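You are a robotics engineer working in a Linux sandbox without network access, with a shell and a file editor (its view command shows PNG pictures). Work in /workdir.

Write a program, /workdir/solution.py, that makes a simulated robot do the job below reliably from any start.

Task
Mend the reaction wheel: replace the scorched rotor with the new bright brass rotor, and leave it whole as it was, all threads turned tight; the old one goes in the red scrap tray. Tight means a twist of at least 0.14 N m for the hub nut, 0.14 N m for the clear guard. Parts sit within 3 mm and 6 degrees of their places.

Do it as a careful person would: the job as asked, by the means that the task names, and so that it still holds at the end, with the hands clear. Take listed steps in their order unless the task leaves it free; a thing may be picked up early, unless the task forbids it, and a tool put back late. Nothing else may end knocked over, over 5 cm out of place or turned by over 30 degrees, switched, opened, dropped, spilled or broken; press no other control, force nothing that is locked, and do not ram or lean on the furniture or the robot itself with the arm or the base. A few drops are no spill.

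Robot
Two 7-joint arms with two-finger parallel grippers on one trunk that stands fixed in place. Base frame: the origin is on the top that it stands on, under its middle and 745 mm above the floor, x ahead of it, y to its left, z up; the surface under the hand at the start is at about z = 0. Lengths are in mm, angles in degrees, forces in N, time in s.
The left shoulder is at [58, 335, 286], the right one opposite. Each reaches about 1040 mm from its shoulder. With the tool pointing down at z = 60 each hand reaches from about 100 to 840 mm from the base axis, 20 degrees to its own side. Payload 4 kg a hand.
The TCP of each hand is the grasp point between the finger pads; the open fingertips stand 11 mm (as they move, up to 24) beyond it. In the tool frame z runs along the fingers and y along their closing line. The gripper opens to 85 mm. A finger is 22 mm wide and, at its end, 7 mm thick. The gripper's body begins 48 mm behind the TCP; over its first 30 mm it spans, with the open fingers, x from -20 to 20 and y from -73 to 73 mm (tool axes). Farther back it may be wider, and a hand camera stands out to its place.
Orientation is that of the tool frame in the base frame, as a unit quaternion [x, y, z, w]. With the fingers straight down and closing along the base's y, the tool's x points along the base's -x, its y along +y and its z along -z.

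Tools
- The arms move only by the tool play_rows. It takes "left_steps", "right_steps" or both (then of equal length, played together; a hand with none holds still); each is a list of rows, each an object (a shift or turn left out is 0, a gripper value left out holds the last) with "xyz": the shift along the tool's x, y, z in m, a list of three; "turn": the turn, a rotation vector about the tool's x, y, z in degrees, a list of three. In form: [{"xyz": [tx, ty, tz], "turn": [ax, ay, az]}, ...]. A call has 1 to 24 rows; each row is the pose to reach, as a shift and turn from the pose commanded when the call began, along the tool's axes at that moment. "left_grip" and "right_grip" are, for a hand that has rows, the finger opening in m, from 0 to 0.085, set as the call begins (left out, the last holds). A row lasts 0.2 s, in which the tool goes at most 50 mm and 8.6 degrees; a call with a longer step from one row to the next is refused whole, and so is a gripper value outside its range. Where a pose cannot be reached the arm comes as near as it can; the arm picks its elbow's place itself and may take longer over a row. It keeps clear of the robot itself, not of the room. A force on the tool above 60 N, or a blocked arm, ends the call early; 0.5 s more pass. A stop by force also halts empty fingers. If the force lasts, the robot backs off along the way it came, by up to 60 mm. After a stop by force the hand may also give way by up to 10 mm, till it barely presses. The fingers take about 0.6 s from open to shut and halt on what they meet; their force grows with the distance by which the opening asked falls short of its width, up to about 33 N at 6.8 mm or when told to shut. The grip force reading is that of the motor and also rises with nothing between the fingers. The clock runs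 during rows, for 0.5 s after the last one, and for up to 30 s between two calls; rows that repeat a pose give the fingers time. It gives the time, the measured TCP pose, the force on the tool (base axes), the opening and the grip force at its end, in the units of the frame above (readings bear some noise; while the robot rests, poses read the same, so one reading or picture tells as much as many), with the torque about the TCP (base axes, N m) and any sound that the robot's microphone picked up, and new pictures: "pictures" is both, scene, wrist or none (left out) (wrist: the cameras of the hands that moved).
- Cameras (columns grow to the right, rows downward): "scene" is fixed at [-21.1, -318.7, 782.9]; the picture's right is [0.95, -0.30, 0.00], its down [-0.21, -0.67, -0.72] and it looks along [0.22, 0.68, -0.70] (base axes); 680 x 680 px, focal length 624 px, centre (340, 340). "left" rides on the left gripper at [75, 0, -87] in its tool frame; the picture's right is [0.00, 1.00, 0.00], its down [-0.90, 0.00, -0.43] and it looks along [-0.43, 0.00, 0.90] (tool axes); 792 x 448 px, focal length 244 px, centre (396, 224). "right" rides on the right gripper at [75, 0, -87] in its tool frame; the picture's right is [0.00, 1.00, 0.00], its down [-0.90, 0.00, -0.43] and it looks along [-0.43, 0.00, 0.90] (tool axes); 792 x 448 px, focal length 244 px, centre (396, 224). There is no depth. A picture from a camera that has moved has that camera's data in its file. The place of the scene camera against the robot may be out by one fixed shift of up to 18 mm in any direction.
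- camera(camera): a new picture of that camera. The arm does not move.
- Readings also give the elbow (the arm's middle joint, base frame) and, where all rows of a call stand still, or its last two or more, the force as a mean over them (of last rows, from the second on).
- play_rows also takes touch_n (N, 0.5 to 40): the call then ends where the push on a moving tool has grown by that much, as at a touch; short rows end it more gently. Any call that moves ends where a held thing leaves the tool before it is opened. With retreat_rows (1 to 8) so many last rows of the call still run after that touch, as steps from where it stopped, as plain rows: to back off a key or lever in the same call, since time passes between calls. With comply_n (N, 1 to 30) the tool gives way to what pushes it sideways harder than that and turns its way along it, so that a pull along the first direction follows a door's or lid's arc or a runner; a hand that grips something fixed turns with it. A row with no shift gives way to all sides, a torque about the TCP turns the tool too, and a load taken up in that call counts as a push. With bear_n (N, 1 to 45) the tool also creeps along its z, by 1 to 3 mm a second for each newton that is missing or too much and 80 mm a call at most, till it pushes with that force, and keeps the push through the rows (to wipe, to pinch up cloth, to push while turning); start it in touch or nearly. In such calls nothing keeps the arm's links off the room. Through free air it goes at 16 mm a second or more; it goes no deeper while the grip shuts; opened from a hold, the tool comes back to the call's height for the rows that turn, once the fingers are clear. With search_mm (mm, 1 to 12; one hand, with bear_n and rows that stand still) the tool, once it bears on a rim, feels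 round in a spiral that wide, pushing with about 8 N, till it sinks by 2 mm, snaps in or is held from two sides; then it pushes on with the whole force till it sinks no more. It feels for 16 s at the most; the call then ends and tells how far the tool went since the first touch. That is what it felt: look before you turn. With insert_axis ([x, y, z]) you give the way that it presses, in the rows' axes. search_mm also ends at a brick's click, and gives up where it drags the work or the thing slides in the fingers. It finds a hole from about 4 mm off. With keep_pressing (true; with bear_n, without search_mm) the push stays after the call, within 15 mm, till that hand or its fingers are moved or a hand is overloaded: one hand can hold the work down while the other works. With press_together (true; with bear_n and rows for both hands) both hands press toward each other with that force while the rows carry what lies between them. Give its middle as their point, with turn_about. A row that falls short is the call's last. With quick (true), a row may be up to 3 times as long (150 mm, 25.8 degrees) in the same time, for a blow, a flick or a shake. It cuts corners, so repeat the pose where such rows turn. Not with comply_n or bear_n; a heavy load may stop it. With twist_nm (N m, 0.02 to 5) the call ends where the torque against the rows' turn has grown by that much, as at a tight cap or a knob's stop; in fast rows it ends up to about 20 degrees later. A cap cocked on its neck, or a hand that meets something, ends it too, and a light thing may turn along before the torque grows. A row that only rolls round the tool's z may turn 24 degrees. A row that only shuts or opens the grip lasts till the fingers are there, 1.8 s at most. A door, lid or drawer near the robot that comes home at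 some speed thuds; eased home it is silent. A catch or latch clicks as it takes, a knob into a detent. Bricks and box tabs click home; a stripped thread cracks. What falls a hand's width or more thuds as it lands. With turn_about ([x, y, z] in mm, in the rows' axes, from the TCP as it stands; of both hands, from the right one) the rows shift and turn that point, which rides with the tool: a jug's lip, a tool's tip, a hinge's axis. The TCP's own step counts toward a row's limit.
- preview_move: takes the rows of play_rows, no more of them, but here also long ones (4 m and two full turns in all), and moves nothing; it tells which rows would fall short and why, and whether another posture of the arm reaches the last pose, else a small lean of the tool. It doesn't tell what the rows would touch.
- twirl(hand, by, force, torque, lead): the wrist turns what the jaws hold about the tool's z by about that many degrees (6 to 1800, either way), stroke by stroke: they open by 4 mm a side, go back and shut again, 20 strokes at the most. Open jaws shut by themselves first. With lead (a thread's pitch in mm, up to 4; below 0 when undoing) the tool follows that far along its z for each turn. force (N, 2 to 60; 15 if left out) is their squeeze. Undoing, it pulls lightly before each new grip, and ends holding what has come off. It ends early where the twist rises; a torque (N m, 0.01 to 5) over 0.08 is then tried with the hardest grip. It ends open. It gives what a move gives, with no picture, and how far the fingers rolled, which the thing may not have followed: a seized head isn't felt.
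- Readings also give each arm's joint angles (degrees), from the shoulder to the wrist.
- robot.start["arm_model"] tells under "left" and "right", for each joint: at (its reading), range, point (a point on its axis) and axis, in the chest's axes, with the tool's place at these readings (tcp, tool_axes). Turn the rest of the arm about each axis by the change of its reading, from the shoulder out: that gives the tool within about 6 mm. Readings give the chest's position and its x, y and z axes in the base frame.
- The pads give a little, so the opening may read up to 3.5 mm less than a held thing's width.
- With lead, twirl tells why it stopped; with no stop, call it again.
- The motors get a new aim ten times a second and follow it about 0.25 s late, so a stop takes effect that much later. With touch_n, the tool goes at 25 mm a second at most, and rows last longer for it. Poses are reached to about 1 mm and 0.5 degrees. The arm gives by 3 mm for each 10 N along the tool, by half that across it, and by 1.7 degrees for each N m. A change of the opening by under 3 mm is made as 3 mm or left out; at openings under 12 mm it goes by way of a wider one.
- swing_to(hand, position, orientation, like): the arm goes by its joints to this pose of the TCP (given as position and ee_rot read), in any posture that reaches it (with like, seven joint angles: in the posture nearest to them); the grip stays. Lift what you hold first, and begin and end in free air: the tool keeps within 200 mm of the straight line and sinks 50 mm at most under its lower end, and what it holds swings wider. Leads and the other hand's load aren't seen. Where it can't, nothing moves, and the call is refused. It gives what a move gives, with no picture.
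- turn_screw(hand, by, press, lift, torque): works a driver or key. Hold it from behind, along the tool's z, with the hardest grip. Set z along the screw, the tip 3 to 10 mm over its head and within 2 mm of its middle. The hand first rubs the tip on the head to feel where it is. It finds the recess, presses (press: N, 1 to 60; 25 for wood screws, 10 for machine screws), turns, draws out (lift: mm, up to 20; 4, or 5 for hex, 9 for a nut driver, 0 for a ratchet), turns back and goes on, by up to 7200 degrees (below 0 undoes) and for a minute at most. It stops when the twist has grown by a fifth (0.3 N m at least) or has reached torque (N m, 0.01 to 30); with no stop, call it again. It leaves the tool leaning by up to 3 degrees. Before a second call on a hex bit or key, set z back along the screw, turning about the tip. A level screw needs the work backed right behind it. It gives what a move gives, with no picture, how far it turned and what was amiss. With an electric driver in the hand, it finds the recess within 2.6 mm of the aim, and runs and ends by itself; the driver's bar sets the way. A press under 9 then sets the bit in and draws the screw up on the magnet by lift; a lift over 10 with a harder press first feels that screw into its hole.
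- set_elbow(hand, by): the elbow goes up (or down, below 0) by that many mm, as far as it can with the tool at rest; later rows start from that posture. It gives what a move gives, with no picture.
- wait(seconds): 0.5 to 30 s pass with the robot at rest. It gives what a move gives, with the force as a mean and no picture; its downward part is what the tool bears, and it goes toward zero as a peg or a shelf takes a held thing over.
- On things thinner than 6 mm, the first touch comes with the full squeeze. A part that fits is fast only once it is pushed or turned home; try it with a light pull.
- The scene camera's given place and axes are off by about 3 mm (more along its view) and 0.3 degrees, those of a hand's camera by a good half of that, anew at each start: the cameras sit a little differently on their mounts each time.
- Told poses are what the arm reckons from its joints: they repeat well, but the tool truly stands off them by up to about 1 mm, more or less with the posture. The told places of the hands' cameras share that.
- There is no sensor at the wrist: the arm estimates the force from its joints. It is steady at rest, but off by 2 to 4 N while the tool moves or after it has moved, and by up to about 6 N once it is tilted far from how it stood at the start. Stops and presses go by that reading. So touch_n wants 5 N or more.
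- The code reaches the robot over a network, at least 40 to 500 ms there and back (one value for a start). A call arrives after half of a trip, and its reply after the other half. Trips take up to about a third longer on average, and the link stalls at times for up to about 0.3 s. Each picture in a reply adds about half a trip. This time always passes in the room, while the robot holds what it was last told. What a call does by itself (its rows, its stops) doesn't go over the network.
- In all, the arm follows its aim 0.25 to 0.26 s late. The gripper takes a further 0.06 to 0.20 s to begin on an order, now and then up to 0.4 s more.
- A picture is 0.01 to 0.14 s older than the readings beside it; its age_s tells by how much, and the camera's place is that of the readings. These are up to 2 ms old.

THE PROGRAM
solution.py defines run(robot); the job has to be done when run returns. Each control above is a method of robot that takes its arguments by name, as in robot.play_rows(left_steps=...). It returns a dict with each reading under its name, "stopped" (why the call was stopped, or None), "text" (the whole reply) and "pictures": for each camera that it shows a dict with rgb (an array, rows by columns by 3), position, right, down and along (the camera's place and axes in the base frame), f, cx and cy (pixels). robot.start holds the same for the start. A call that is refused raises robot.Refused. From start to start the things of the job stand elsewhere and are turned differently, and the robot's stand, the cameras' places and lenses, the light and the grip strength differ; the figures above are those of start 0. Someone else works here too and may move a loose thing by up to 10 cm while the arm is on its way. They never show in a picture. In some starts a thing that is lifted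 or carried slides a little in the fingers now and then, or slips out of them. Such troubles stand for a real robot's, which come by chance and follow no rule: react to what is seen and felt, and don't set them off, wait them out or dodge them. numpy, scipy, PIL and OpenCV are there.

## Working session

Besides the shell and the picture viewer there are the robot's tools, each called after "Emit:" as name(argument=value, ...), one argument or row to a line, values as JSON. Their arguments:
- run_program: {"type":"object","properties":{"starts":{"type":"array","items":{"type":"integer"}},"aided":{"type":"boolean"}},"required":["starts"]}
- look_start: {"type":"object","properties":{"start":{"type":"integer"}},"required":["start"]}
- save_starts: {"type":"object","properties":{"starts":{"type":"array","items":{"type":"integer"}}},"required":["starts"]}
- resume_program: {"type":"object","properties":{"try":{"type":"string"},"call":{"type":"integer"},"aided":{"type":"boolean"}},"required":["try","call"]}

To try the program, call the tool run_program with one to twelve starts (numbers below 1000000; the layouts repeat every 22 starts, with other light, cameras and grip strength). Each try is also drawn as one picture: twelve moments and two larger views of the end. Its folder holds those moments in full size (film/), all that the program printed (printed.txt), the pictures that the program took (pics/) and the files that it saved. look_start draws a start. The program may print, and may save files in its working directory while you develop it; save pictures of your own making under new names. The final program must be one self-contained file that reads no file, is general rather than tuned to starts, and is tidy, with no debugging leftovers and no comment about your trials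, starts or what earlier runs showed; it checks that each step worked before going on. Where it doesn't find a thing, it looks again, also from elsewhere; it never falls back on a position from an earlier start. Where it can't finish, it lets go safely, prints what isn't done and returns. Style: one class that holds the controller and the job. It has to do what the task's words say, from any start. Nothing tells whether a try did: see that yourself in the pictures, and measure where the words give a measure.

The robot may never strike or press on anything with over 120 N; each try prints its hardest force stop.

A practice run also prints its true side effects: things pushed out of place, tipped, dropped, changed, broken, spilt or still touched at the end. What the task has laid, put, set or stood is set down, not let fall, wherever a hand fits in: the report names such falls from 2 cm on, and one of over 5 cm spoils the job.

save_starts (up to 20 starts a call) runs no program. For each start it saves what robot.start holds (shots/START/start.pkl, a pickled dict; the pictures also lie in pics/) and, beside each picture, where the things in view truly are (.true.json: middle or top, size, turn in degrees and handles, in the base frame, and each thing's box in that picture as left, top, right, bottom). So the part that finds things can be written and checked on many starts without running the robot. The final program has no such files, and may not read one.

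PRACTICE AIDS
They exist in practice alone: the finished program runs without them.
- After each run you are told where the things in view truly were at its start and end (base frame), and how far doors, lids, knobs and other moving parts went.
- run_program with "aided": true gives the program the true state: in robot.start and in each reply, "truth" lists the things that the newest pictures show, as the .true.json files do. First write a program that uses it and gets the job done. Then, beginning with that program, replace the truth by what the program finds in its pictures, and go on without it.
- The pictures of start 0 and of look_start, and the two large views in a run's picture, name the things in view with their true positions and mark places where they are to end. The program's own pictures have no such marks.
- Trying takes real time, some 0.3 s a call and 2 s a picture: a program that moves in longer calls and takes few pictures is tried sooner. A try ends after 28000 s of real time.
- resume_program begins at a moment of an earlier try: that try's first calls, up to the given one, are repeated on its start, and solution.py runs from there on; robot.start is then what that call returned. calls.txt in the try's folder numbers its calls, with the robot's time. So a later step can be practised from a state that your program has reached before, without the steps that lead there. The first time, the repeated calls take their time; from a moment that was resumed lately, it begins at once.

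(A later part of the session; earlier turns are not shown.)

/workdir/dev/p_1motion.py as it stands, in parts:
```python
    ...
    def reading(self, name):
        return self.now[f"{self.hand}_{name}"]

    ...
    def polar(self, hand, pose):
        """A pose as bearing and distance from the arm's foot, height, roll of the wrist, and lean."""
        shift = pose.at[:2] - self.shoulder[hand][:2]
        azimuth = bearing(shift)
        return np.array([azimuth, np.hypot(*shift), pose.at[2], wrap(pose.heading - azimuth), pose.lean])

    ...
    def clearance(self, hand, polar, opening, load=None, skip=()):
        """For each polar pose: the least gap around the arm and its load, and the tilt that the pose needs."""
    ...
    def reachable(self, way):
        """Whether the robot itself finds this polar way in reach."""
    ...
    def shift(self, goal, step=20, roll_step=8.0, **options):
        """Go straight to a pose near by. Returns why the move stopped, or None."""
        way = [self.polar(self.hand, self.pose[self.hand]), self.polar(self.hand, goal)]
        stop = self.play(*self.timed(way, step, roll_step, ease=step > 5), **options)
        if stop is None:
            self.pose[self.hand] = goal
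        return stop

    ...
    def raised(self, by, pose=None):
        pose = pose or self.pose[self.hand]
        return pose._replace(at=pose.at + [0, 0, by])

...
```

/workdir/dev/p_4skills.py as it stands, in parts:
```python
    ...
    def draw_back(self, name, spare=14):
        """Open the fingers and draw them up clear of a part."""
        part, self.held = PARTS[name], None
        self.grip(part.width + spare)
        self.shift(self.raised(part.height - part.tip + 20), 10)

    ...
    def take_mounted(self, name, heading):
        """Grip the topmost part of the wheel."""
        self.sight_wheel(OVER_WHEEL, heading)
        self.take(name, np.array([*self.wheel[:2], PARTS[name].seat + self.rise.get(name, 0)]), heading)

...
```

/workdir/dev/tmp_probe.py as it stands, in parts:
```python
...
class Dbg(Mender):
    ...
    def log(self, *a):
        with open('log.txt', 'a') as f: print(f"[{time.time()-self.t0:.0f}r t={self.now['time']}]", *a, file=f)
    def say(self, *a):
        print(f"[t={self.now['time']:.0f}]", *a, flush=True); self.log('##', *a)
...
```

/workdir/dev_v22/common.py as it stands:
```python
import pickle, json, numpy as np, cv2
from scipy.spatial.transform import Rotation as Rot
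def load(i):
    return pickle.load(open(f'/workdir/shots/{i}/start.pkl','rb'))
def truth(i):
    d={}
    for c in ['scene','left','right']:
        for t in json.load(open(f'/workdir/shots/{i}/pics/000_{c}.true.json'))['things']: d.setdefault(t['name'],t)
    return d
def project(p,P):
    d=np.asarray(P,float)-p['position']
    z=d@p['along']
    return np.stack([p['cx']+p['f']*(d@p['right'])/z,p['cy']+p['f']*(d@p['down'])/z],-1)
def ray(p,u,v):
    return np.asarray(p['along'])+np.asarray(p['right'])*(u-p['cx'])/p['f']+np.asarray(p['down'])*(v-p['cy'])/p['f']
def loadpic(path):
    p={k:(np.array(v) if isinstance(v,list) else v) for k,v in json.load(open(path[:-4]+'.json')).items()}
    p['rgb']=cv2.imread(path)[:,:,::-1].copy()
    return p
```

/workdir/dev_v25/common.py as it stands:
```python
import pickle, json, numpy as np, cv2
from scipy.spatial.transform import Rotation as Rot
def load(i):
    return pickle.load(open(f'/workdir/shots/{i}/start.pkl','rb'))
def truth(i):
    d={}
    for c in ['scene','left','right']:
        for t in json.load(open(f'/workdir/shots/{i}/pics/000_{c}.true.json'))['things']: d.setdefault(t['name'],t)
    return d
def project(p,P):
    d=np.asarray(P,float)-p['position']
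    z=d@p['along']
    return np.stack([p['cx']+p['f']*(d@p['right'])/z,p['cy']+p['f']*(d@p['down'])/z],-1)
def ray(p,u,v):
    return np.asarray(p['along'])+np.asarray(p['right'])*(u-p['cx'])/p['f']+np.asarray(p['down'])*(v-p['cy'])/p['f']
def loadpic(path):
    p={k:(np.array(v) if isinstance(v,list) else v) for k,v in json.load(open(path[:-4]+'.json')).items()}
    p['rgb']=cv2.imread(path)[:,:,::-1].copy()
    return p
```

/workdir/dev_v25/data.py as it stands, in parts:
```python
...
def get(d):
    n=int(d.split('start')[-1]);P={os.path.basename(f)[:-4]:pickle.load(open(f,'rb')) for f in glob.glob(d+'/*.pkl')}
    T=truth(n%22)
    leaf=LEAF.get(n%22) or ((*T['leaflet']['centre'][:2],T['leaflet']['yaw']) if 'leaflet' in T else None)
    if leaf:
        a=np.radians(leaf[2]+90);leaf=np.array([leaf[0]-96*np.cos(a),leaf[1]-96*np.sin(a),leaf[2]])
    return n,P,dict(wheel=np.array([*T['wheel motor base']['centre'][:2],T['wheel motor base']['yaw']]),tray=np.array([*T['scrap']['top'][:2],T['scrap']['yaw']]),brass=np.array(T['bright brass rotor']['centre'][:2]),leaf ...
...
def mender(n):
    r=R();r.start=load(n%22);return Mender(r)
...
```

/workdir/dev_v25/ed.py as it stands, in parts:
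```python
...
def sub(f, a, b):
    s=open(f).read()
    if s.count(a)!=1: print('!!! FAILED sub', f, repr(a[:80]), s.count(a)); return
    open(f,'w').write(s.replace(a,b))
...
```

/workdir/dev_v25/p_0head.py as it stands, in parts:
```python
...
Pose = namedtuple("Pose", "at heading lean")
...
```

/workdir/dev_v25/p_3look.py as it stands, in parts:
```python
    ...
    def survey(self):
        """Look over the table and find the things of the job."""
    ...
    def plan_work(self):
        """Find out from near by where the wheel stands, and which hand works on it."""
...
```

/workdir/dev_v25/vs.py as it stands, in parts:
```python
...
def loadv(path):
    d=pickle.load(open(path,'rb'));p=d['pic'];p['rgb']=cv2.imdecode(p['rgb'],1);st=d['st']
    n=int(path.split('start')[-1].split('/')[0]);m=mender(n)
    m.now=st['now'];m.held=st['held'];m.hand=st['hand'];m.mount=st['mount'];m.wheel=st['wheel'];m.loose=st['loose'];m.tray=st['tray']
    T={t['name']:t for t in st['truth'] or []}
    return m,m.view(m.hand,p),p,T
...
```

```bash
cd /workdir/dev; cat dbg.py; cat build.sh g.sh f.sh ed.py vs.py; cat ../runs/026_start0/log.txt | cut -c1-220 | head -60
```

```text
import time, pickle, traceback
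np.set_printoptions(precision=1, suppress=True, linewidth=200)
ALIAS = {'wheel motor base': 'wheel', 'bright brass rotor': 'brass rotor', 'encoder disc': 'disc', 'hub nut': 'nut', 'clear guard': 'guard', 'scrap': 'tray', 'scorched rotor': 'scorched rotor'}
class Dbg(Mender):
    t0 = time.time(); T = {}; n = 0
    def log(self, *a):
        with open('log.txt', 'a') as f: print(f"[{time.time()-self.t0:.0f}r t={self.now['time']}]", *a, file=f)
    def say(self, *a):
        print(f"[t={self.now['time']:.0f}]", *a, flush=True); self.log('##', *a)
    def state(self):
        return (f"{self.hand[0]} p={np.array(self.reading('position'))} h={bearing(self.measured(self.hand)[1].apply([1,0,0])):.0f} F={np.array(self.reading('wrist_force'))} "
                f"Tz={self.reading('wrist_torque')[2]} w={self.reading('gripper_width')} el={np.array(self.reading('elbow')).astype(int)}")
    def snap(self):
        r = self.robot.camera(camera=self.hand); Dbg.n += 1
        for t in r.get('truth', []):
            if t['name'] in ALIAS: self.T[ALIAS[t['name']]] = t
        st = dict(now={k: v for k, v in self.now.items() if k not in ('pictures', 'truth')}, held=self.held, hand=self.hand, mount=dict(self.mount), wheel=self.wheel, loose=dict(self.loose), tray=self.tray, truth=r.get('truth'))
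        p = dict(r['pictures'][self.hand]); p['rgb'] = cv2.imencode('.png', p['rgb'])[1]
        pickle.dump({'pic': p, 'st': st}, open(f'v{Dbg.n:03d}.pkl', 'wb'))
        self.log('snap', Dbg.n, ' | '.join(f"{ALIAS[t['name']]} {t['centre']} y{t.get('yaw')}" for t in r.get('truth', []) if t['name'] in ALIAS and 'centre' in t))
        return self.view(self.hand, r['pictures'][self.hand])
    def play(self, places, turns, **k):
        try: stop = super().play(places, turns, **k)
        except Dropped: self.log('   DROP', self.state(), self.now['text'][-300:]); raise
        snd = [l for l in self.now['text'].split('\n') if not l.startswith(('time', 'left', 'right', 'chest', 'stopped in', 'stops so far'))and l]
        self.log('   play', len(places), {a: b for a, b in k.items() if b is not None and a != 'free'} or '', self.state(), (stop or '')[:110], snd or '')
        return stop
    def mind_elbow(self):
        t, q = self.now['time'], self.reading('joint angles'); super().mind_elbow()
        if self.now['time'] != t: self.log('elbow', np.int32(q[:3]), np.int32(self.reading('joint angles')[:3]), self.state(), self.now['stopped'] or '')
    def reachable(self, way):
        ok = super().reachable(way)
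        if not ok and self.now['time'] != getattr(self, 'nr', 0): self.nr = self.now['time']; self.log('not reachable', way[-1], np.int32(self.reading('joint angles')))
        return ok
def wrapped(name, loud):
    def f(self, *a, **k):
        short = lambda v: v if isinstance(v, (str, bool, type(None))) else (np.round(v, 2 if np.size(v) == 1 else 1) if isinstance(v, (float, np.ndarray)) and np.size(v) < 7 else (f'({v.at},{v.heading:.0f},{v.lean})' if isinstance(v, Pose) else (tuple(map(short, v)) if isinstance(v, tuple) and not isinstance(v, View) else (v if isinstance(v, int) else '.'))))
        (self.say if loud else self.log)('>', name, *map(short, a))
        r = getattr(Mender, name)(self, *a, **k)
        if r is not None: self.log('<', name, short(r))
        if name in ('see_wheel', 'plan_work'): self.log('  wheel', self.wheel, 'mount', self.mount[self.hand].round(2).tolist(), 'span', self.span)
        if name == 'let_go': self.log('  rise', {k: round(v * 360 / PARTS[k].pitch) for k, v in self.rise.items()})
        if name == 'survey': self.log('  found', self.wheel, self.tray, self.loose, self.leaflet)
        return r
    return f
for name in 'take_off scrap start_thread slide_on seek recover feel_for_hole'.split(): setattr(Dbg, name, wrapped(name, False))
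for name in 'survey plan_work square_up shun see_wheel see_part sight_part sight_tray hover fetch park take set_down lower comes_along let_go roll vacant outline tighten feel_on_shaft find_tray detours plan_relay'.split(): setattr(Dbg, name, wrapped(name, False))

def run(robot):
    d = Dbg(robot)
    try: d.mend()
    except Exception as e: d.say('FAILED', traceback.format_exc()[-700:])
    d.say('end')
cd /workdir; cat dev/p_*.py $1 > solution.py; python3 -m py_compile solution.py && rm -rf __pycache__ && wc -l solution.py
# g.sh run from to [width]: decisions only
sh /workdir/dev/log.sh $1 300 | grep -v -E " play | rise |outline|see_wheel|wheel \[|roll|let_go|> lower|comes_along|snap|vacant|< hover True|> find_tray|> see_part" | awk -v a=$2 -v b=$3 '$1>=a && $1<=b' | sed -e 's/np.float64//g' | cut -c1-${4:-120} | head -${5:-60}
# f.sh run from to
sh /workdir/dev/log.sh $1 400 | grep -v -E "^ " | sed -e 's/ el=\[[^]]*\]//' -e 's/ mount.*//' -e 's/the force on the tool changed.*/touch/' -e 's/np.float64//g' -e 's/{opening: \([0-9]*\)}/o\1/' -e 's/ play / /' | awk -v a=$2 -v b=$3 '$1>=a && $1<=b' | grep -v -E "> (roll|lower|see_wheel|vacant|outline)|< (see_wheel True|hover True|vacant)" | cut -c1-${4:-130}
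H,M,V,L,K,J,D=('/workdir/dev/'+f for f in 'p_0head.py p_1motion.py p_2vision.py p_3look.py p_4skills.py p_5job.py dbg.py'.split())
def sub(f, a, b):
    s=open(f).read()
    if s.count(a)!=1: print('!!! FAILED sub', f, repr(a[:80]), s.count(a)); return
    open(f,'w').write(s.replace(a,b))
def cut(f, start, end, new):
    s=open(f).read()
    try: i=s.index(start); j=s.index(end, i) if end else len(s)
    except ValueError: print('!!! FAILED cut', f, start); return
    open(f,'w').write(s[:i]+new+s[j:])
from data import *
def loadv(path):
    d=pickle.load(open(path,'rb'));p=d['pic'];p['rgb']=cv2.imdecode(p['rgb'],1);st=d['st']
    n=int(path.split('start')[-1].split('/')[0]);m=mender(n)
    m.now=st['now'];m.held=st['held'];m.hand=st['hand'];m.mount=st['mount'];m.wheel=st['wheel'];m.loose=st['loose'];m.tray=st['tray']
    T={t['name']:t for t in st['truth'] or []}
    return m,m.view(m.hand,p),p,T
if __name__=='__main__':
    import sys
    ims=[]
    for a in sys.argv[2:]:
        r,k=a.split(':');m,v,p,T=loadv(f'/workdir/runs/{r}/v{int(k):03d}.pkl')
        im=p['rgb'][:,:,::-1].copy();im[np.isnan(v.logs[...,0])]//=2;cv2.putText(im,a,(5,440),0,.6,(0,255,255),2);ims.append(im)
    c=int(sys.argv[1])
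    while len(ims)%c: ims.append(ims[0]*0)
    out=np.vstack([np.hstack(ims[k:k+c]) for k in range(0,len(ims),c)])
    if out.shape[1]>2000: out=cv2.resize(out,None,fx=2000/out.shape[1],fy=2000/out.shape[1],interpolation=cv2.INTER_AREA)
    cv2.imwrite('/workdir/tmp/s.png',out)
[0r t=0.0] > survey
[2r t=1.7]    play 5  l p=[438.8 611.2 400.1] h=180 F=[-1.5  0.9  0.8] Tz=-0.02 w=85.2 el=[206 403 674]  
[3r t=2.7]    play 2  r p=[376.1   7.5 400.8] h=180 F=[ 1.4 -0.5 -1.9] Tz=-0.1 w=85.2 el=[ 166 -226  679]  
[13r t=9.6]    play 28 {'opening': 85} r p=[ 230.  -249.5  400.9] h=0 F=[ 0.6  2.3 -1.3] Tz=-0.11 w=85.2 el=[ -58 -372  688]  
[15r t=9.6] snap 1 wheel [189.0, 367.0, 34.0] y-99.0 | brass rotor [166.0, 67.0, 8.0] y88.0 | disc [189.0, 367.0, 52.0] y-99.0 | nut [189.0, 367.0, 65.0] y-99.0 | guard [189.0, 367.0, 55.0] y-99.0 | scorched rotor [189.0
[16r t=9.6] snap 2 wheel [189.0, 367.0, 34.0] y-99.0 | brass rotor [166.0, 67.0, 8.0] y88.0 | disc [189.0, 367.0, 52.0] y-99.0 | nut [189.0, 367.0, 65.0] y-99.0 | guard [189.0, 367.0, 55.0] y-99.0 | scorched rotor [189.0
[25r t=16.6]    play 27 {'opening': 85} l p=[229.3 249.9 399.4] h=-0 F=[0.7 0.1 0.4] Tz=-0.07 w=85.2 el=[-55 383 686]  
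[26r t=16.6] snap 3 wheel [189.0, 367.0, 34.0] y-99.0 | brass rotor [166.0, 67.0, 8.0] y88.0 | disc [189.0, 367.0, 52.0] y-99.0 | nut [189.0, 367.0, 65.0] y-99.0 | guard [189.0, 367.0, 55.0] y-99.0 | scorched rotor [189.
[31r t=20.3]    play 14  l p=[ 59.2 639.6 400.6] h=90 F=[-1.2  0.4  0. ] Tz=-0.17 w=85.2 el=[-17 333 700]  
[31r t=20.3] > square_up
[37r t=24.8] elbow [ -4 -11  72] [-68  -1  21] l p=[ 59.5 639.3 400.2] h=90 F=[-2.1  0.4  0. ] Tz=-0.09 w=85.2 el=[ 51 324 707] 
[39r t=24.8] snap 4 wheel [189.0, 367.0, 34.0] y-99.0 | brass rotor [166.0, 67.0, 8.0] y88.0 | disc [189.0, 367.0, 52.0] y-99.0 | nut [189.0, 367.0, 65.0] y-99.0 | guard [189.0, 367.0, 55.0] y-99.0 | scorched rotor [189.
[41r t=24.8] > find_tray . (100, 0) 680
[41r t=24.8] < find_tray (np.float64(0.67), array([ 76.9, 195.6,  15.7]))
[43r t=24.8]   found [188.5 368.3  80.3] [ 76.9 195.6  15.7] {'brass rotor': array([164.,  68.,   0.])} [304.2 330.6 278. ]
[43r t=24.8] > plan_work
[53r t=33.9]    play 19 {'opening': 85} r p=[189.1 367.6 133.6] h=54 F=[ 1.4  0.3 -0.6] Tz=-0.19 w=85.2 el=[155  54 427]  
[54r t=33.9] not reachable [ 79.6 710.2  73.9  50.    0. ] [ 76  70 -19  17  18  92 -28]
[58r t=35.3]    play 2 {'opening': 85} r p=[188.6 369.5 135.9] h=45 F=[ 0.  -0.8 -1.3] Tz=-0.24 w=85.2 el=[153  56 426]  
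[59r t=35.3] not reachable [ 79.6 710.2  73.9  40.    0. ] [ 77  70 -18  16  17  92 -38]
[61r t=37.0]    play 2 {'opening': 85} r p=[189.  367.8 134.9] h=35 F=[ 0.2  0.9 -1.2] Tz=-0.05 w=85.2 el=[153  54 428]  
[62r t=37.0] not reachable [ 79.6 710.2  73.9  30.    0. ] [ 77  70 -17  18  16  92 -47]
[64r t=38.5]    play 2 {'opening': 85} r p=[188.9 369.1 135.1] h=25 F=[ 0.7  0.3 -0.5] Tz=-0.05 w=85.2 el=[152  56 425]  
[65r t=38.5] not reachable [ 79.6 710.2  73.9  20.    0. ] [ 77  70 -16  16  15  92 -57]
[68r t=40.3]    play 2 {'opening': 85} r p=[188.6 369.1 135.8] h=14 F=[ 0.6 -0.2 -1.9] Tz=-0.09 w=85.2 el=[151  56 425]  
[71r t=41.2]    play 1  r p=[188.5 368.9 135.4] h=15 F=[ 0.5 -0.2 -1.5] Tz=-0.08 w=85.2 el=[151  56 425]  
[73r t=41.2] snap 5 wheel [189.0, 367.0, 34.0] y-99.0 | brass rotor [166.0, 67.0, 8.0] y88.0 | disc [189.0, 367.0, 52.0] y-99.0 | nut [189.0, 367.0, 65.0] y-99.0 | guard [189.0, 367.0, 55.0] y-99.0 | scorched rotor [189.
[78r t=44.3]    play 12  r p=[188.  367.9 134.4] h=89 F=[-0.2 -0.8 -2.4] Tz=-0.14 w=85.2 el=[157  53 430]  
[80r t=44.3] snap 6 wheel [189.0, 367.0, 34.0] y-99.0 | brass rotor [166.0, 67.0, 8.0] y88.0 | disc [189.0, 367.0, 52.0] y-99.0 | nut [189.0, 367.0, 65.0] y-99.0 | guard [189.0, 367.0, 55.0] y-99.0 | scorched rotor [189.
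[88r t=49.2]    play 21  r p=[189.  368.1 135.1] h=-60 F=[ 0.  -0.1 -0.8] Tz=-0.28 w=85.2 el=[146  54 435]  
[91r t=49.2] snap 7 wheel [189.0, 367.0, 34.0] y-99.0 | brass rotor [166.0, 67.0, 8.0] y88.0 | disc [189.0, 367.0, 52.0] y-99.0 | nut [189.0, 367.0, 65.0] y-99.0 | guard [189.0, 367.0, 55.0] y-99.0 | scorched rotor [189.
[92r t=49.2] > plan_relay
[92r t=49.2]   wheel [188.6 366.8  80.9] mount [-0.52, 1.23, 3.14, 0.1, -0.02, 0.0] span (np.float64(-60.41409093644903), np.float64(89.58590906355097))
[92r t=49.2] > take_off guard
[94r t=50.5]    play 1 {'opening': 85} r p=[189.1 368.1 134.9] h=-60 F=[ 0.2 -0.1 -0.7] Tz=-0.27 w=85.2 el=[146  54 433]  
[94r t=50.5] > see_wheel
[97r t=50.5] snap 8 wheel [189.0, 367.0, 34.0] y-99.0 | brass rotor [166.0, 67.0, 8.0] y88.0 | disc [189.0, 367.0, 52.0] y-99.0 | nut [189.0, 367.0, 65.0] y-99.0 | guard [189.0, 367.0, 55.0] y-99.0 | scorched rotor [189.
[97r t=50.5] < see_wheel True
[97r t=50.5]   wheel [188.5 366.8  80.9] mount [-0.52, 1.23, 3.14, 0.1, -0.02, 0.0] span (np.float64(-60.41409093644903), np.float64(89.58590906355097))
[97r t=50.5] > take guard [188.5 366.8  12. ] -60.41
[98r t=50.5] not reachable [  79.6  708.7  106.7 -140.     0. ] [  78   69   -9   19    8   91 -141]
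[98r t=50.5] > detours [  79.6  708.8  135.  -140.     0. ] [  79.6  708.7  144.2 -140.     0. ]
[98r t=50.5] < detours .
[98r t=50.5] > shun ([188.5 366.8 106.7],-60,0)
[98r t=50.5] ## EXC guard      r = getattr(Mender, name)(self, *a, **k)   File "solution.py", line 1069, in take     raise Trouble(f"there is no clear way to the {name}") <run_path>.Trouble: there is no clear way to the 
[99r t=52.1]    play 6  r p=[189.1 368.1 134.9] h=-60 F=[ 0.2 -0.3 -0.8] Tz=-0.28 w=85.2 el=[146  54 433] out of reach 
```

```bash
cd /workdir; ls runs/026_start0 | head -20; grep -n -i -E "short|reach" runs/026_start0/calls.txt | cut -c1-300 | head; sed -n 1,3p runs/026_start0/calls.txt | cut -c1-200; sed -n 60,70p runs/026_start0/log.txt | cut -c1-260; grep -n "span" runs/022_start110/log.txt | head -2 | cut -c1-200
```

```text
calls.txt
film
film.png
log.txt
pics
printed.txt
solution.py
v001.pkl
v002.pkl
v003.pkl
v004.pkl
v005.pkl
v006.pkl
v007.pkl
v008.pkl
1 1.7 s play_rows
2 2.7 s play_rows
3 2.9 s preview_move
22:[70r t=43.0]   wheel [189.8 367.   80.7] mount [0.24, 0.69, 2.89, 0.08, 0.09, 0.03] span (np.float64(-20.56181483357487), np.float64(129.43818516642511))
29:[74r t=44.6]   wheel [189.8 366.9  80.7] mount [0.24, 0.69, 2.89, 0.08, 0.09, 0.03] span (np.float64(-20.56181483357487), np.float64(129.43818516642511))
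```

```bash
cd /workdir/dev; python3 - <<'E'
from ed import *
sub(D,"""        ok = super().reachable(way)
""","""        pm, box = self.robot.preview_move, []
        class R:
            Refused = self.robot.Refused
            def preview_move(s, **k): r = pm(**k); box.append(r['text']); return r
        robot, self.robot = self.robot, R()
        try: ok = super().reachable(way)
        finally: self.robot = robot
""")
sub(D,"self.log('not reachable', way[-1], np.int32(self.reading('joint angles')))","self.log('not reachable', way[-1], np.int32(self.reading('joint angles')), box[-1][:260].replace('\\n', ' '))")
E
cat probe6.py | head -70
```

```text
class P6(Dbg):
    def true(self, name):
        self.T.pop(name, None)
        self.look_down(self.pose[self.hand].at, 0); self.snap()
        if name not in self.T: self.overview()
        return self.T.get(name)
    def trial(self, name, rng):
        """held over the shaft: go toward a free spot and let go on the way"""
        spots = self.free_spots(name, [(self.hand, 0)])
        foot, pose = spots[rng.integers(min(len(spots), 4))]
        ends = self.polar(self.hand, self.pose[self.hand]), self.polar(self.hand, self.raised(OVER_TABLE, pose))
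        way = self.best_ways(self.plain_ways(*ends))[0]
        places, turns = self.timed(way, 24)
        out = np.linalg.norm(places[:, :2] - self.wheel[:2], axis=1)
        want = rng.uniform(0, 70)
        k = max(1, int(np.argmax(out > want)))
        self.play(places[:k], turns[:k])
        self.held = None
        self.play(places[k:k + 4], turns[k:k + 4], opening=85)
        self.resync(); self.loose[name] = np.r_[places[k, :2], 0]
        self.shift(self.raised(max(160 - self.pose[self.hand].at[2], 10)), 30)
        t = self.true(name)
        if t is None:
            self.say('RESULT', name, 'unseen'); self.loose.pop(name); return False
        c = np.array(t['centre']); n0 = Dbg.n
        self.loose[name] = np.r_[c[:2], max(t['foot_top_z'][0], 0)]
        for turn in (0, 70, -70):
            if self.look_down(c, turn): self.snap()
        self.say('RESULT', name, f'from r={out[k]:.0f} z={places[k,2]:.0f} to r={np.linalg.norm(c[:2]-self.wheel[:2]):.0f} tilt={t["tilt"]} z={t["foot_top_z"]} snaps {n0+1}..{Dbg.n}')
        return t['tilt'] < 3
def run(robot):
    d = P6(robot); rng = np.random.default_rng(int(abs(robot.start['left_position'][0]) * 10))
    d.survey(); d.plan_work()
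    for name in ('guard', 'nut', 'disc', OLD, NEW):
        try:
            for k in range(3):
                if name in d.stack: d.take_off(name)
                else:
                    if not d.fetch(name, d.main): continue
                    d.sight_wheel(d.wheel_pose(name, OVER_SHAFT - PARTS[name].seat, 0).at[2], np.mean(d.span))
                ok = d.trial(name, rng)
                if name in d.loose and np.linalg.norm(d.loose[name][:2] - d.wheel[:2]) < 5: d.use(d.main); d.mounted(name)
                elif not ok: break
            if name in d.stack: d.take_off(name); d.park()
            elif name in d.loose and ok and np.linalg.norm(d.loose[name][:2] - d.wheel[:2]) < 120: d.fetch(name, d.main); d.park()
        except Exception as e:
            d.say('EXC', name, traceback.format_exc()[-200:].replace('\n', ' '))
            try:
                if d.held: d.park()
                d.shift(d.raised(60))
            except Exception: break
            if name in d.stack: break
```

```bash
cd /workdir/dev; cat > probe7.py <<'E'

def run(robot):
    d = Dbg(robot)
    d.survey(); d.plan_work()
    try:
        d.take_mounted('guard', d.span[0]); d.say('ok low'); d.draw_back('guard')
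    except Trouble as t: d.say(t)
    try:
        d.take_mounted('guard', d.span[1]); d.say('ok high'); d.draw_back('guard')
    except Trouble as t: d.say(t)
    d.shift(d.raised(20)); d.log(d.now['text'][-400:])
E
cat dbg.py probe7.py > tmp_probe.py; sh build.sh dev/tmp_probe.py
```

```text
1531 solution.py
```

Emit:
run_program(
  starts=[0,22,44],
)

```text
start 0: the program ran to its end; ended at 78 s after 66 calls; force stops 0; side effects: none; picture: runs/027_start0/film.png
truly, at the start (base frame, mm): wheel motor base middle [189.0, 367.0, 34.0], turned -99.0 degrees; bright brass rotor middle [166.0, 67.0, 8.0], turned 88.0 degrees; encoder disc middle [189.0, 367.0, 52.0], turned -99.0 degrees; hub nut middle [189.0, 367.0, 65.0], turned -99.0 degrees; clear guard middle [189.0, 367.0, 55.0], turned -99.0 degrees; scorched rotor middle [189.0, 367.0, 38.0], turned -99.0 degrees; scrap top [75.0, 195.0, 4.0], turned 14.0 degrees; leaflet middle [402.0, 346.0, 133.0], turned -82.0 degrees; bronze filter middle [355.0, -305.0, 22.0], turned -90.0 degrees; microfibre cloth middle [450.0, 1049.0, 223.0], its own corners [[610.0, 1223.0, 223.0], [287.0, 1208.0, 224.0], [296.0, 885.0, 223.0], [618.0, 900.0, 225.0]], 100% lying open
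truly, at the end (base frame, mm): wheel motor base middle [189.0, 367.0, 34.0], turned -99.0 degrees; bright brass rotor middle [166.0, 67.0, 8.0], turned 88.0 degrees; encoder disc middle [189.0, 367.0, 52.0], turned -99.0 degrees; hub nut middle [189.0, 367.0, 65.0], turned -99.0 degrees; clear guard middle [189.0, 367.0, 55.0], turned -99.0 degrees; scorched rotor middle [189.0, 367.0, 38.0], turned -99.0 degrees; scrap top [75.0, 195.0, 4.0], turned 14.0 degrees; leaflet middle [402.0, 346.0, 133.0], turned -82.0 degrees; red scrap tray middle [75.0, 195.0, 15.0], turned 14.0 degrees
[t=57] ok low
[t=74] ok high

start 22: the program ran to its end; ended at 77 s after 77 calls; force stops 0; side effects: none; picture: runs/027_start22/film.png
truly, at the start (base frame, mm): wheel motor base middle [189.0, 367.0, 34.0], turned -99.0 degrees; bright brass rotor middle [166.0, 67.0, 8.0], turned 88.0 degrees; encoder disc middle [189.0, 367.0, 52.0], turned -99.0 degrees; hub nut middle [189.0, 367.0, 65.0], turned -99.0 degrees; clear guard middle [189.0, 367.0, 55.0], turned -99.0 degrees; scorched rotor middle [189.0, 367.0, 38.0], turned -99.0 degrees; scrap top [75.0, 195.0, 4.0], turned 14.0 degrees; leaflet middle [402.0, 346.0, 133.0], turned -82.0 degrees; bronze filter middle [355.0, -305.0, 22.0], turned -90.0 degrees; red scrap tray middle [75.0, 195.0, 15.0], turned 14.0 degrees; microfibre cloth middle [450.0, 1049.0, 223.0], its own corners [[610.0, 1223.0, 223.0], [287.0, 1208.0, 224.0], [296.0, 885.0, 223.0], [618.0, 900.0, 225.0]], 100% lying open
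truly, at the end (base frame, mm): wheel motor base middle [188.0, 367.0, 34.0], turned -99.0 degrees; bright brass rotor middle [166.0, 67.0, 8.0], turned 88.0 degrees; encoder disc middle [188.0, 367.0, 52.0], turned -99.0 degrees; hub nut middle [188.0, 367.0, 65.0], turned -99.0 degrees; clear guard middle [188.0, 367.0, 55.0], turned -99.0 degrees; scorched rotor middle [188.0, 367.0, 38.0], turned -99.0 degrees; scrap top [75.0, 195.0, 4.0], turned 14.0 degrees; leaflet middle [402.0, 346.0, 133.0], turned -82.0 degrees; red scrap tray middle [75.0, 195.0, 15.0], turned 14.0 degrees
[t=67] ok low
[t=74] there is no clear way to the guard

start 44: the program ran to its end; ended at 88 s after 87 calls; force stops 0; side effects: none; picture: runs/027_start44/film.png
truly, at the start (base frame, mm): wheel motor base middle [189.0, 367.0, 34.0], turned -99.0 degrees; bright brass rotor middle [166.0, 67.0, 8.0], turned 88.0 degrees; encoder disc middle [189.0, 367.0, 52.0], turned -99.0 degrees; hub nut middle [189.0, 367.0, 65.0], turned -99.0 degrees; clear guard middle [189.0, 367.0, 55.0], turned -99.0 degrees; scorched rotor middle [189.0, 367.0, 38.0], turned -99.0 degrees; scrap top [75.0, 195.0, 4.0], turned 14.0 degrees; leaflet middle [402.0, 346.0, 133.0], turned -82.0 degrees; red scrap tray middle [75.0, 195.0, 15.0], turned 14.0 degrees; bronze filter middle [355.0, -305.0, 22.0], turned -90.0 degrees
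truly, at the end (base frame, mm): wheel motor base middle [189.0, 367.0, 34.0], turned -99.0 degrees; bright brass rotor middle [166.0, 67.0, 8.0], turned 88.0 degrees; encoder disc middle [189.0, 367.0, 52.0], turned -99.0 degrees; hub nut middle [189.0, 367.0, 65.0], turned -99.0 degrees; clear guard middle [189.0, 367.0, 55.0], turned -99.0 degrees; scorched rotor middle [189.0, 367.0, 38.0], turned -99.0 degrees; scrap top [75.0, 195.0, 4.0], turned 14.0 degrees; leaflet middle [402.0, 346.0, 133.0], turned -82.0 degrees; red scrap tray middle [75.0, 195.0, 15.0], turned 14.0 degrees
[t=69] ok low
[t=84] ok high
```

```bash
cd /workdir; for s in 0 22 44; do echo == $s; grep -E "not reach|span" runs/027_start$s/log.txt | cut -c1-400 | head -12; done
```

```text
== 0
[65r t=34.0] not reachable [ 79.6 710.3  73.9  50.    0. ] [ 77  70 -19  17  18  92 -28] right hand would fall short: row 2, 3, 4, 5 (row 2: the arm would meet the robot's body; short by 0.0 mm and 4.0 degrees; another posture of the arm reaches the last pose)
[69r t=35.4] not reachable [ 79.6 710.3  73.9  40.    0. ] [ 77  70 -18  17  17  92 -37] right hand would fall short: row 3, 4, 5 (row 3: the arm would meet the robot's body; short by 0.0 mm and 14.0 degrees; another posture of the arm reaches the last pose)
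[72r t=36.8] not reachable [ 79.6 710.3  73.9  30.    0. ] [ 77  70 -17  17  16  92 -47] right hand would fall short: row 3, 4, 5 (row 3: the arm would meet the robot's body; short by 0.0 mm and 3.0 degrees; another posture of the arm reaches the last pose)
[75r t=38.2] not reachable [ 79.6 710.3  73.9  20.    0. ] [ 77  70 -16  17  15  92 -57] right hand would fall short: row 4, 5 (row 4: the arm would meet the robot's body; short by 7.0 mm and 8.0 degrees; no clear posture reaches the last pose from here; it does with the tool turned by [17.0, 24.0, 0.0] degrees about the base axes)
[99r t=48.4]   wheel [188.5 366.8  80.9] mount [-0.47, 1.03, 3.16, 0.04, -0.04, -0.01] span (np.float64(-60.399066642102), np.float64(89.600933357898))
[102r t=49.9]   wheel [188.8 367.   80.9] mount [-0.47, 1.03, 3.16, 0.04, -0.04, -0.01] span (np.float64(-60.399066642102), np.float64(89.600933357898))
[132r t=65.0]   wheel [188.4 366.9  80.9] mount [-0.47, 1.03, 3.16, 0.04, -0.04, -0.01] span (np.float64(-60.399066642102), np.float64(89.600933357898))
== 22
[65r t=34.8] not reachable [ 79.6 709.8  73.9  50.    0. ] [ 77  70 -18  18  17  92 -28] right hand would fall short: row 2, 3, 4, 5 (row 2: the arm would meet the robot's body; short by 0.0 mm and 3.0 degrees; another posture of the arm reaches the last pose)
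[70r t=36.5] not reachable [ 79.6 709.8  73.9  40.    0. ] [ 77  70 -17  18  16  92 -38] right hand would fall short: row 3, 4, 5 (row 3: the arm would meet the robot's body; short by 0.0 mm and 14.0 degrees; another posture of the arm reaches the last pose)
[73r t=38.0] not reachable [ 79.6 709.8  73.9  30.    0. ] [ 77  70 -16  18  15  92 -47] right hand would fall short: row 3, 4, 5 (row 3: the arm would meet the robot's body; short by 0.0 mm and 4.0 degrees; no clear posture reaches the last pose from here; it does with the tool turned by [14.0, 5.0, 0.0] degrees about the base axes)
[76r t=39.5] not reachable [ 79.6 709.8  73.9  20.    0. ] [ 77  70 -15  18  14  92 -57] right hand would fall short: row 4, 5 (row 4: the arm would meet the robot's body; short by 7.0 mm and 8.0 degrees; no clear posture reaches the last pose from here; it does with the tool turned by [17.0, 24.0, 0.0] degrees about the base axes)
[80r t=40.9] not reachable [  79.6  709.8   73.9 -140.     0. ] [ 77  69 -14  18  13  91 -67] right hand would fall short: row 5 (row 5: the arm would meet the robot's body; short by 45.0 mm and 2.0 degrees; no clear posture reaches the last pose from here; it does with the tool turned by [13.0, 7.0, 0.0] degrees about the base axes)
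[86r t=43.8] not reachable [ 79.6 709.8  73.9  50.    0. ] [ 77  70 -18  18  17  92 -13] right hand would fall short: row 2, 3, 4 (row 2: the arm would meet the robot's body; short by 0.0 mm and 22.0 degrees; another posture of the arm reaches the last pose)
[90r t=45.3] not reachable [ 79.6 709.8  73.9  40.    0. ] [ 77  70 -17  18  16  92 -22] right hand would fall short: row 2, 3, 4 (row 2: the arm would meet the robot's body; short by 0.0 mm and 11.0 degrees; no clear posture reaches the last pose from here; it does with the tool turned by [13.0, 7.0, 0.0] degrees about the base axes)
[94r t=46.8] not reachable [ 79.6 709.8  73.9  30.    0. ] [ 77  70 -16  17  15  92 -32] right hand would fall short: row 3, 4 (row 3: the arm would meet the robot's body; short by 10.0 mm and 20.0 degrees; no clear posture reaches the last pose from here; it does with the tool turned by [14.0, 5.0, 0.0] degrees about the base axes)
[98r t=48.3] not reachable [ 79.6 709.8  73.9  20.    0. ] [ 77  70 -15  17  14  92 -42] right hand would fall short: row 3, 4 (row 3: the arm would meet the robot's body; short by 5.0 mm and 8.0 degrees; no clear posture reaches the last pose from here; it does with the tool turned by [17.0, 24.0, 0.0] degrees about the base axes)
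[118r t=57.9]   wheel [188.3 366.3  81. ] mount [-0.38, -0.05, 2.61, -0.03, -0.08, -0.04] span (np.float64(-30.39798912306084), np.float64(89.60201087693916))
[123r t=59.4]   wheel [188.3 366.1  81. ] mount [-0.38, -0.05, 2.61, -0.03, -0.08, -0.04] span (np.float64(-30.39798912306084), np.float64(89.60201087693916))
[151r t=74.3]   wheel [187.9 366.   81.1] mount [-0.38, -0.05, 2.61, -0.03, -0.08, -0.04] span (np.float64(-30.39798912306084), np.float64(89.60201087693916))
== 44
[69r t=35.7] not reachable [ 79.5 706.7  73.9  50.    0. ] [ 77  69 -16  20  15  91 -28] right hand would fall short: row 2, 3, 4, 5 (row 2: the arm would meet the robot's body; short by 0.0 mm and 7.0 degrees; another posture of the arm reaches the last pose)
[73r t=37.4] not reachable [ 79.5 706.7  73.9  40.    0. ] [ 77  70 -15  18  14  92 -37] right hand would fall short: row 3, 4, 5 (row 3: the arm would meet the robot's body; short by 0.0 mm and 17.0 degrees; no clear posture reaches the last pose from here; it does with the tool turned by [13.0, 7.0, 0.0] degrees about the base axes)
[76r t=38.9] not reachable [ 79.5 706.7  73.9  30.    0. ] [ 77  69 -14  18  13  92 -47] right hand would fall short: row 3, 4, 5 (row 3: the arm would meet the robot's body; short by 0.0 mm and 7.0 degrees; no clear posture reaches the last pose from here; it does with the tool turned by [28.0, 10.0, 0.0] degrees about the base axes)
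[80r t=40.4] not reachable [ 79.5 706.7  73.9  20.    0. ] [ 77  69 -13  18  12  92 -57] right hand would fall short: row 4, 5 (row 4: the arm would meet the robot's body; short by 10.0 mm and 11.0 degrees; no clear posture reaches the last pose from here; it does with the tool turned by [9.0, 12.0, 0.0] degrees about the base axes)
[84r t=41.9] not reachable [  79.5  706.7   73.9 -140.     0. ] [ 77  69 -12  20  11  90 -67] right hand would fall short: row 5 (row 5: the arm would meet the robot's body; short by 48.0 mm and 2.0 degrees; no clear posture reaches the last pose from here; it does with the tool turned by [13.0, 7.0, 0.0] degrees about the base axes)
[90r t=44.6] not reachable [ 79.5 706.7  73.9  50.    0. ] [ 76  69 -17  19  15  91 -13] right hand would fall short: row 1, 2, 3, 4 (row 1: the arm would meet the robot's body; short by 0.0 mm and 3.0 degrees; another posture of the arm reaches the last pose)
[94r t=46.1] not reachable [ 79.5 706.7  73.9  40.    0. ] [ 77  69 -16  19  15  91 -22] right hand would fall short: row 2, 3, 4 (row 2: the arm would meet the robot's body; short by 0.0 mm and 14.0 degrees; no clear posture reaches the last pose from here; it does with the tool turned by [13.0, 7.0, 0.0] degrees about the base axes)
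[98r t=47.5] not reachable [ 79.5 706.7  73.9  30.    0. ] [ 77  69 -15  19  13  91 -32] right hand would fall short: row 2, 3, 4 (row 2: the arm would meet the robot's body; short by 0.0 mm and 4.0 degrees; no clear posture reaches the last pose from here; it does with the tool turned by [14.0, 5.0, 0.0] degrees about the base axes)
[101r t=49.0] not reachable [ 79.5 706.7  73.9  20.    0. ] [ 77  69 -14  19  12  91 -42] right hand would fall short: row 3, 4 (row 3: the arm would meet the robot's body; short by 7.0 mm and 12.0 degrees; no clear posture reaches the last pose from here; it does with the tool turned by [9.0, 12.0, 0.0] degrees about the base axes)
[104r t=50.5] not reachable [ 79.5 706.7  73.9  10.    0. ] [ 77  69 -12  19  12  91 -52] right hand would fall short: row 4 (row 4: the arm would meet the robot's body; short by 52.0 mm and 1.0 degrees; no clear posture reaches the last pose from here; it does with the tool turned by [11.0, 11.0, 0.0] degrees about the base axes)
[125r t=60.1]   wheel [189.6 365.5  81.2] mount [-0.9, 1.4, -1.24, 0.07, -0.1, -0.02] span (np.float64(-40.5100798654492), np.float64(79.4899201345508))
[130r t=61.5]   wheel [189.6 365.5  81.2] mount [-0.9, 1.4, -1.24, 0.07, -0.1, -0.02] span (np.float64(-40.5100798654492), np.float64(79.4899201345508))
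```

```bash
cd /workdir/dev; cat data.py | head -40; cat > t29.py <<'E'
from data import *
m=mender(0); m.hand='right'; m.wheel=np.array([188.5,366.8,80.9])
for op in (85,48):
  for z in (135,107,74):
    out=[]
    for h in range(-90,140,10):
        p=m.polar('right',Pose(np.array([188.5,366.8,z]),h,0))
        g,t=m.clearance('right',p[None],op,skip=('wheel',))
        out.append(f'{h}:{g[0]:.0f}')
    print(op,z,' '.join(out))
E
python3 t29.py
```

```text
from common import *
import glob,os
np.set_printoptions(precision=2,suppress=True,linewidth=220)
RUNS=sorted(glob.glob('/workdir/runs/01[45]_start*'),key=lambda d:int(d.split('start')[-1])%22)
LEAF={2:(-242,-310,75),13:(-213,-208,99)}
def get(d):
    n=int(d.split('start')[-1]);P={os.path.basename(f)[:-4]:pickle.load(open(f,'rb')) for f in glob.glob(d+'/*.pkl')}
    T=truth(n%22)
    leaf=LEAF.get(n%22) or ((*T['leaflet']['centre'][:2],T['leaflet']['yaw']) if 'leaflet' in T else None)
    if leaf:
        a=np.radians(leaf[2]+90);leaf=np.array([leaf[0]-96*np.cos(a),leaf[1]-96*np.sin(a),leaf[2]])
    return n,P,dict(wheel=np.array([*T['wheel motor base']['centre'][:2],T['wheel motor base']['yaw']]),tray=np.array([*T['scrap']['top'][:2],T['scrap']['yaw']]),brass=np.array(T['bright brass rotor']['centre'][:2]),leaf=leaf)
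exec(''.join(open(f).read() for f in sorted(glob.glob('/workdir/dev/p_*.py'))))
class R: pass
def mender(n):
    r=R();r.start=load(n%22);return Mender(r)
def fake(m,h,p,w=85):
    s=m.robot.start;q=s['pictures'][h];A=lambda p:np.stack([p[k] for k in('right','down','along')],1)
    R0=Rot.from_quat(s[h+'_ee_rot']).as_matrix();off=R0.T@(q['position']-s[h+'_position']);Rm=A(p)@A(q).T@R0
    Rm=Rot.from_matrix(Rm);m.now=dict(m.now,**{h+'_position':p['position']-Rm.apply(off),h+'_ee_rot':Rm.as_quat(),h+'_gripper_width':w});m.hand=h
    return m.view(h,p)
def view(m,P,k): return fake(m,P[k]['cam'],P[k]['pic'])
85 135 -90:9 -80:6 -70:6 -60:8 -50:9 -40:9 -30:9 -20:9 -10:9 0:9 10:9 20:9 30:9 40:9 50:9 60:9 70:9 80:9 90:9 100:6 110:6 120:8 130:9
85 107 -90:9 -80:9 -70:9 -60:9 -50:9 -40:9 -30:9 -20:9 -10:9 0:9 10:9 20:9 30:9 40:9 50:9 60:9 70:9 80:9 90:9 100:9 110:9 120:9 130:9
85 74 -90:9 -80:9 -70:9 -60:9 -50:9 -40:9 -30:9 -20:9 -10:9 0:9 10:9 20:9 30:9 40:9 50:9 60:9 70:9 80:9 90:9 100:9 110:9 120:9 130:9
48 135 -90:9 -80:9 -70:9 -60:9 -50:9 -40:9 -30:9 -20:9 -10:9 0:9 10:9 20:9 30:9 40:9 50:9 60:9 70:9 80:9 90:9 100:9 110:9 120:9 130:9
48 107 -90:9 -80:9 -70:9 -60:9 -50:9 -40:9 -30:9 -20:9 -10:9 0:9 10:9 20:9 30:9 40:9 50:9 60:9 70:9 80:9 90:9 100:9 110:9 120:9 130:9
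48 74 -90:9 -80:9 -70:9 -60:9 -50:9 -40:9 -30:9 -20:9 -10:9 0:9 10:9 20:9 30:9 40:9 50:9 60:9 70:9 80:9 90:9 100:9 110:9 120:9 130:9
```

```bash
cd /workdir; grep -h RESULT runs/026_start*/printed.txt /dev/null | head -0; for d in runs/026_start*; do grep RESULT $d/printed.txt | sed -e "s|^|${d#runs/} |" -e 's/\[t=[0-9]*\] RESULT//' ; done | cut -c1-130 | awk '{print}' | head -100
```

```text
026_start1  guard from r=12 z=179 to r=0 tilt=0 z=[17.0, 103.0] snaps 10..12
026_start1  guard from r=67 z=170 to r=182 tilt=146 z=[-19.0, 107.0] snaps 15..17
026_start1  nut from r=51 z=72 to r=262 tilt=90 z=[-5.0, 27.0] snaps 20..22
026_start1  disc from r=37 z=92 to r=79 tilt=0 z=[0.0, 13.0] snaps 25..27
026_start1  disc from r=71 z=68 to r=59 tilt=0 z=[12.0, 25.0] snaps 31..33
026_start1  disc from r=36 z=92 to r=118 tilt=180 z=[0.0, 13.0] snaps 37..39
026_start1  scorched rotor from r=50 z=79 to r=80 tilt=15 z=[-2.0, 32.0] snaps 42..44
026_start1  brass rotor from r=44 z=96 to r=77 tilt=18 z=[-4.0, 36.0] snaps 50..52
026_start14  guard from r=13 z=178 to r=13 tilt=8 z=[10.0, 112.0] snaps 10..12
026_start17  guard from r=33 z=180 to r=26 tilt=23 z=[9.0, 129.0] snaps 10..12
026_start19  guard from r=31 z=183 to r=28 tilt=24 z=[5.0, 134.0] snaps 10..12
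026_start2  guard from r=55 z=177 to r=164 tilt=146 z=[-19.0, 108.0] snaps 10..12
026_start2  nut from r=54 z=70 to r=44 tilt=33 z=[9.0, 38.0] snaps 15..17
026_start2  disc from r=22 z=108 to r=96 tilt=35 z=[-5.0, 35.0] snaps 20..22
026_start2  scorched rotor from r=86 z=60 to r=83 tilt=15 z=[0.0, 30.0] snaps 25..27
026_start2  brass rotor from r=68 z=54 to r=62 tilt=10 z=[24.0, 52.0] snaps 31..33
026_start21  guard from r=32 z=179 to r=0 tilt=0 z=[17.0, 103.0] snaps 10..12
026_start21  guard from r=30 z=183 to r=2 tilt=0 z=[17.0, 103.0] snaps 15..17
026_start21  guard from r=50 z=175 to r=258 tilt=92 z=[-9.0, 97.0] snaps 20..22
026_start21  nut from r=37 z=92 to r=51 tilt=180 z=[12.0, 24.0] snaps 25..27
026_start21  disc from r=70 z=68 to r=105 tilt=180 z=[0.0, 13.0] snaps 30..32
026_start21  scorched rotor from r=52 z=77 to r=73 tilt=18 z=[-3.0, 35.0] snaps 35..37
026_start21  brass rotor from r=72 z=62 to r=91 tilt=16 z=[-2.0, 33.0] snaps 41..43
026_start4  guard from r=51 z=178 to r=178 tilt=180 z=[0.0, 86.0] snaps 10..12
026_start4  nut from r=22 z=105 to r=107 tilt=90 z=[-5.0, 27.0] snaps 15..17
026_start4  disc from r=55 z=77 to r=104 tilt=133 z=[-10.0, 33.0] snaps 20..22
026_start4  scorched rotor unseen
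026_start4  brass rotor from r=71 z=62 to r=56 tilt=7 z=[14.0, 40.0] snaps 31..33
026_start6  guard from r=28 z=181 to r=1 tilt=0 z=[17.0, 103.0] snaps 10..12
026_start6  guard from r=71 z=159 to r=191 tilt=146 z=[-25.0, 113.0] snaps 15..17
026_start6  nut from r=21 z=105 to r=127 tilt=180 z=[0.0, 12.0] snaps 20..22
026_start6  disc from r=37 z=94 to r=120 tilt=0 z=[0.0, 13.0] snaps 25..27
026_start6  disc from r=21 z=108 to r=177 tilt=0 z=[0.0, 13.0] snaps 31..33
026_start6  disc from r=53 z=76 to r=103 tilt=180 z=[0.0, 13.0] snaps 37..39
026_start6  scorched rotor from r=67 z=62 to r=72 tilt=19 z=[-3.0, 37.0] snaps 42..44
026_start6  brass rotor from r=39 z=93 to r=107 tilt=180 z=[0.0, 16.0] snaps 48..50
026_start7  guard from r=29 z=183 to r=0 tilt=0 z=[17.0, 103.0] snaps 10..12
026_start7  guard from r=49 z=176 to r=169 tilt=146 z=[-27.0, 115.0] snaps 15..17
026_start7  nut from r=65 z=65 to r=77 tilt=90 z=[-5.0, 27.0] snaps 20..22
026_start7  disc from r=54 z=77 to r=95 tilt=141 z=[-8.0, 31.0] snaps 25..27
026_start7  scorched rotor from r=42 z=97 to r=141 tilt=0 z=[0.0, 16.0] snaps 30..32
026_start7  scorched rotor from r=69 z=62 to r=78 tilt=19 z=[-4.0, 37.0] snaps 36..38
026_start9  guard from r=57 z=171 to r=895 tilt=92 z=[-749.0, -642.0] snaps 10..9
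026_start9  nut from r=51 z=73 to r=104 tilt=0 z=[0.0, 12.0] snaps 12..14
026_start9  nut from r=20 z=103 to r=260 tilt=90 z=[-5.0, 27.0] snaps 18..20
026_start9  disc from r=22 z=108 to r=97 tilt=180 z=[0.0, 13.0] snaps 23..25
026_start9  scorched rotor from r=75 z=81 to r=76 tilt=22 z=[0.0, 36.0] snaps 28..30
```

```bash
cd /workdir/dev; cat > t30.py <<'E'
# crops of awkward landings: python3 t30.py part
from vs import *
import sys,re
NM={'guard':'clear guard','nut':'hub nut','disc':'encoder disc','scorched rotor':'scorched rotor','brass rotor':'bright brass rotor'}
def cases(part=None):
    for d in sorted(glob.glob('/workdir/runs/02[68]_start*')):
        for l in open(d+'/printed.txt'):
            g=re.search(r'RESULT (.*) from.*tilt=(\d+).*snaps (\d+)\.\.(\d+)',l)
            if g and (part is None or part in g[1]) and int(g[4])>=int(g[3]): yield d,g[1],int(g[2]),range(int(g[3]),int(g[4])+1)
if __name__=='__main__':
    rows=[];size=float(sys.argv[2])
    for d,name,tilt,ks in cases(sys.argv[1]):
        if tilt==0 and len(sys.argv)<4: continue
        ims=[]
        for k in ks:
            m,v,p,T=loadv(f'{d}/v{k:03d}.pkl');t=T.get(NM[name])
            if t is None: ims.append(np.zeros((200,200,3),np.uint8));continue
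            c=np.array(t['centre']);px=m.project(v,c);r=int(size*v.f/np.linalg.norm(c-v.position))
            im=cv2.getRectSubPix(p['rgb'][:,:,::-1].copy(),(2*r,2*r),tuple(map(float,px)));im=cv2.resize(im,(200,200),interpolation=cv2.INTER_CUBIC)
            cv2.putText(im,f'{d[-4:]}:{k} {tilt} {2*r}px',(2,12),0,.4,(0,255,255),1);ims.append(im)
        while len(ims)<3: ims.append(ims[0]*0)
        rows.append(np.hstack(ims))
    while len(rows)%3: rows.append(rows[0]*0)
    cv2.imwrite('/workdir/tmp/s.png',np.vstack([np.hstack(rows[k:k+3]) for k in range(0,len(rows),3)]))
    print(t)
E
python3 t30.py guard 90
```

```text
{'name': 'clear guard', 'centre': [441.0, 289.0, 44.0], 'size': [90.0, 90.0, 86.0], 'yaw': -143.0, 'tilt': 146, 'foot_top_z': [-27.0, 115.0]}
```

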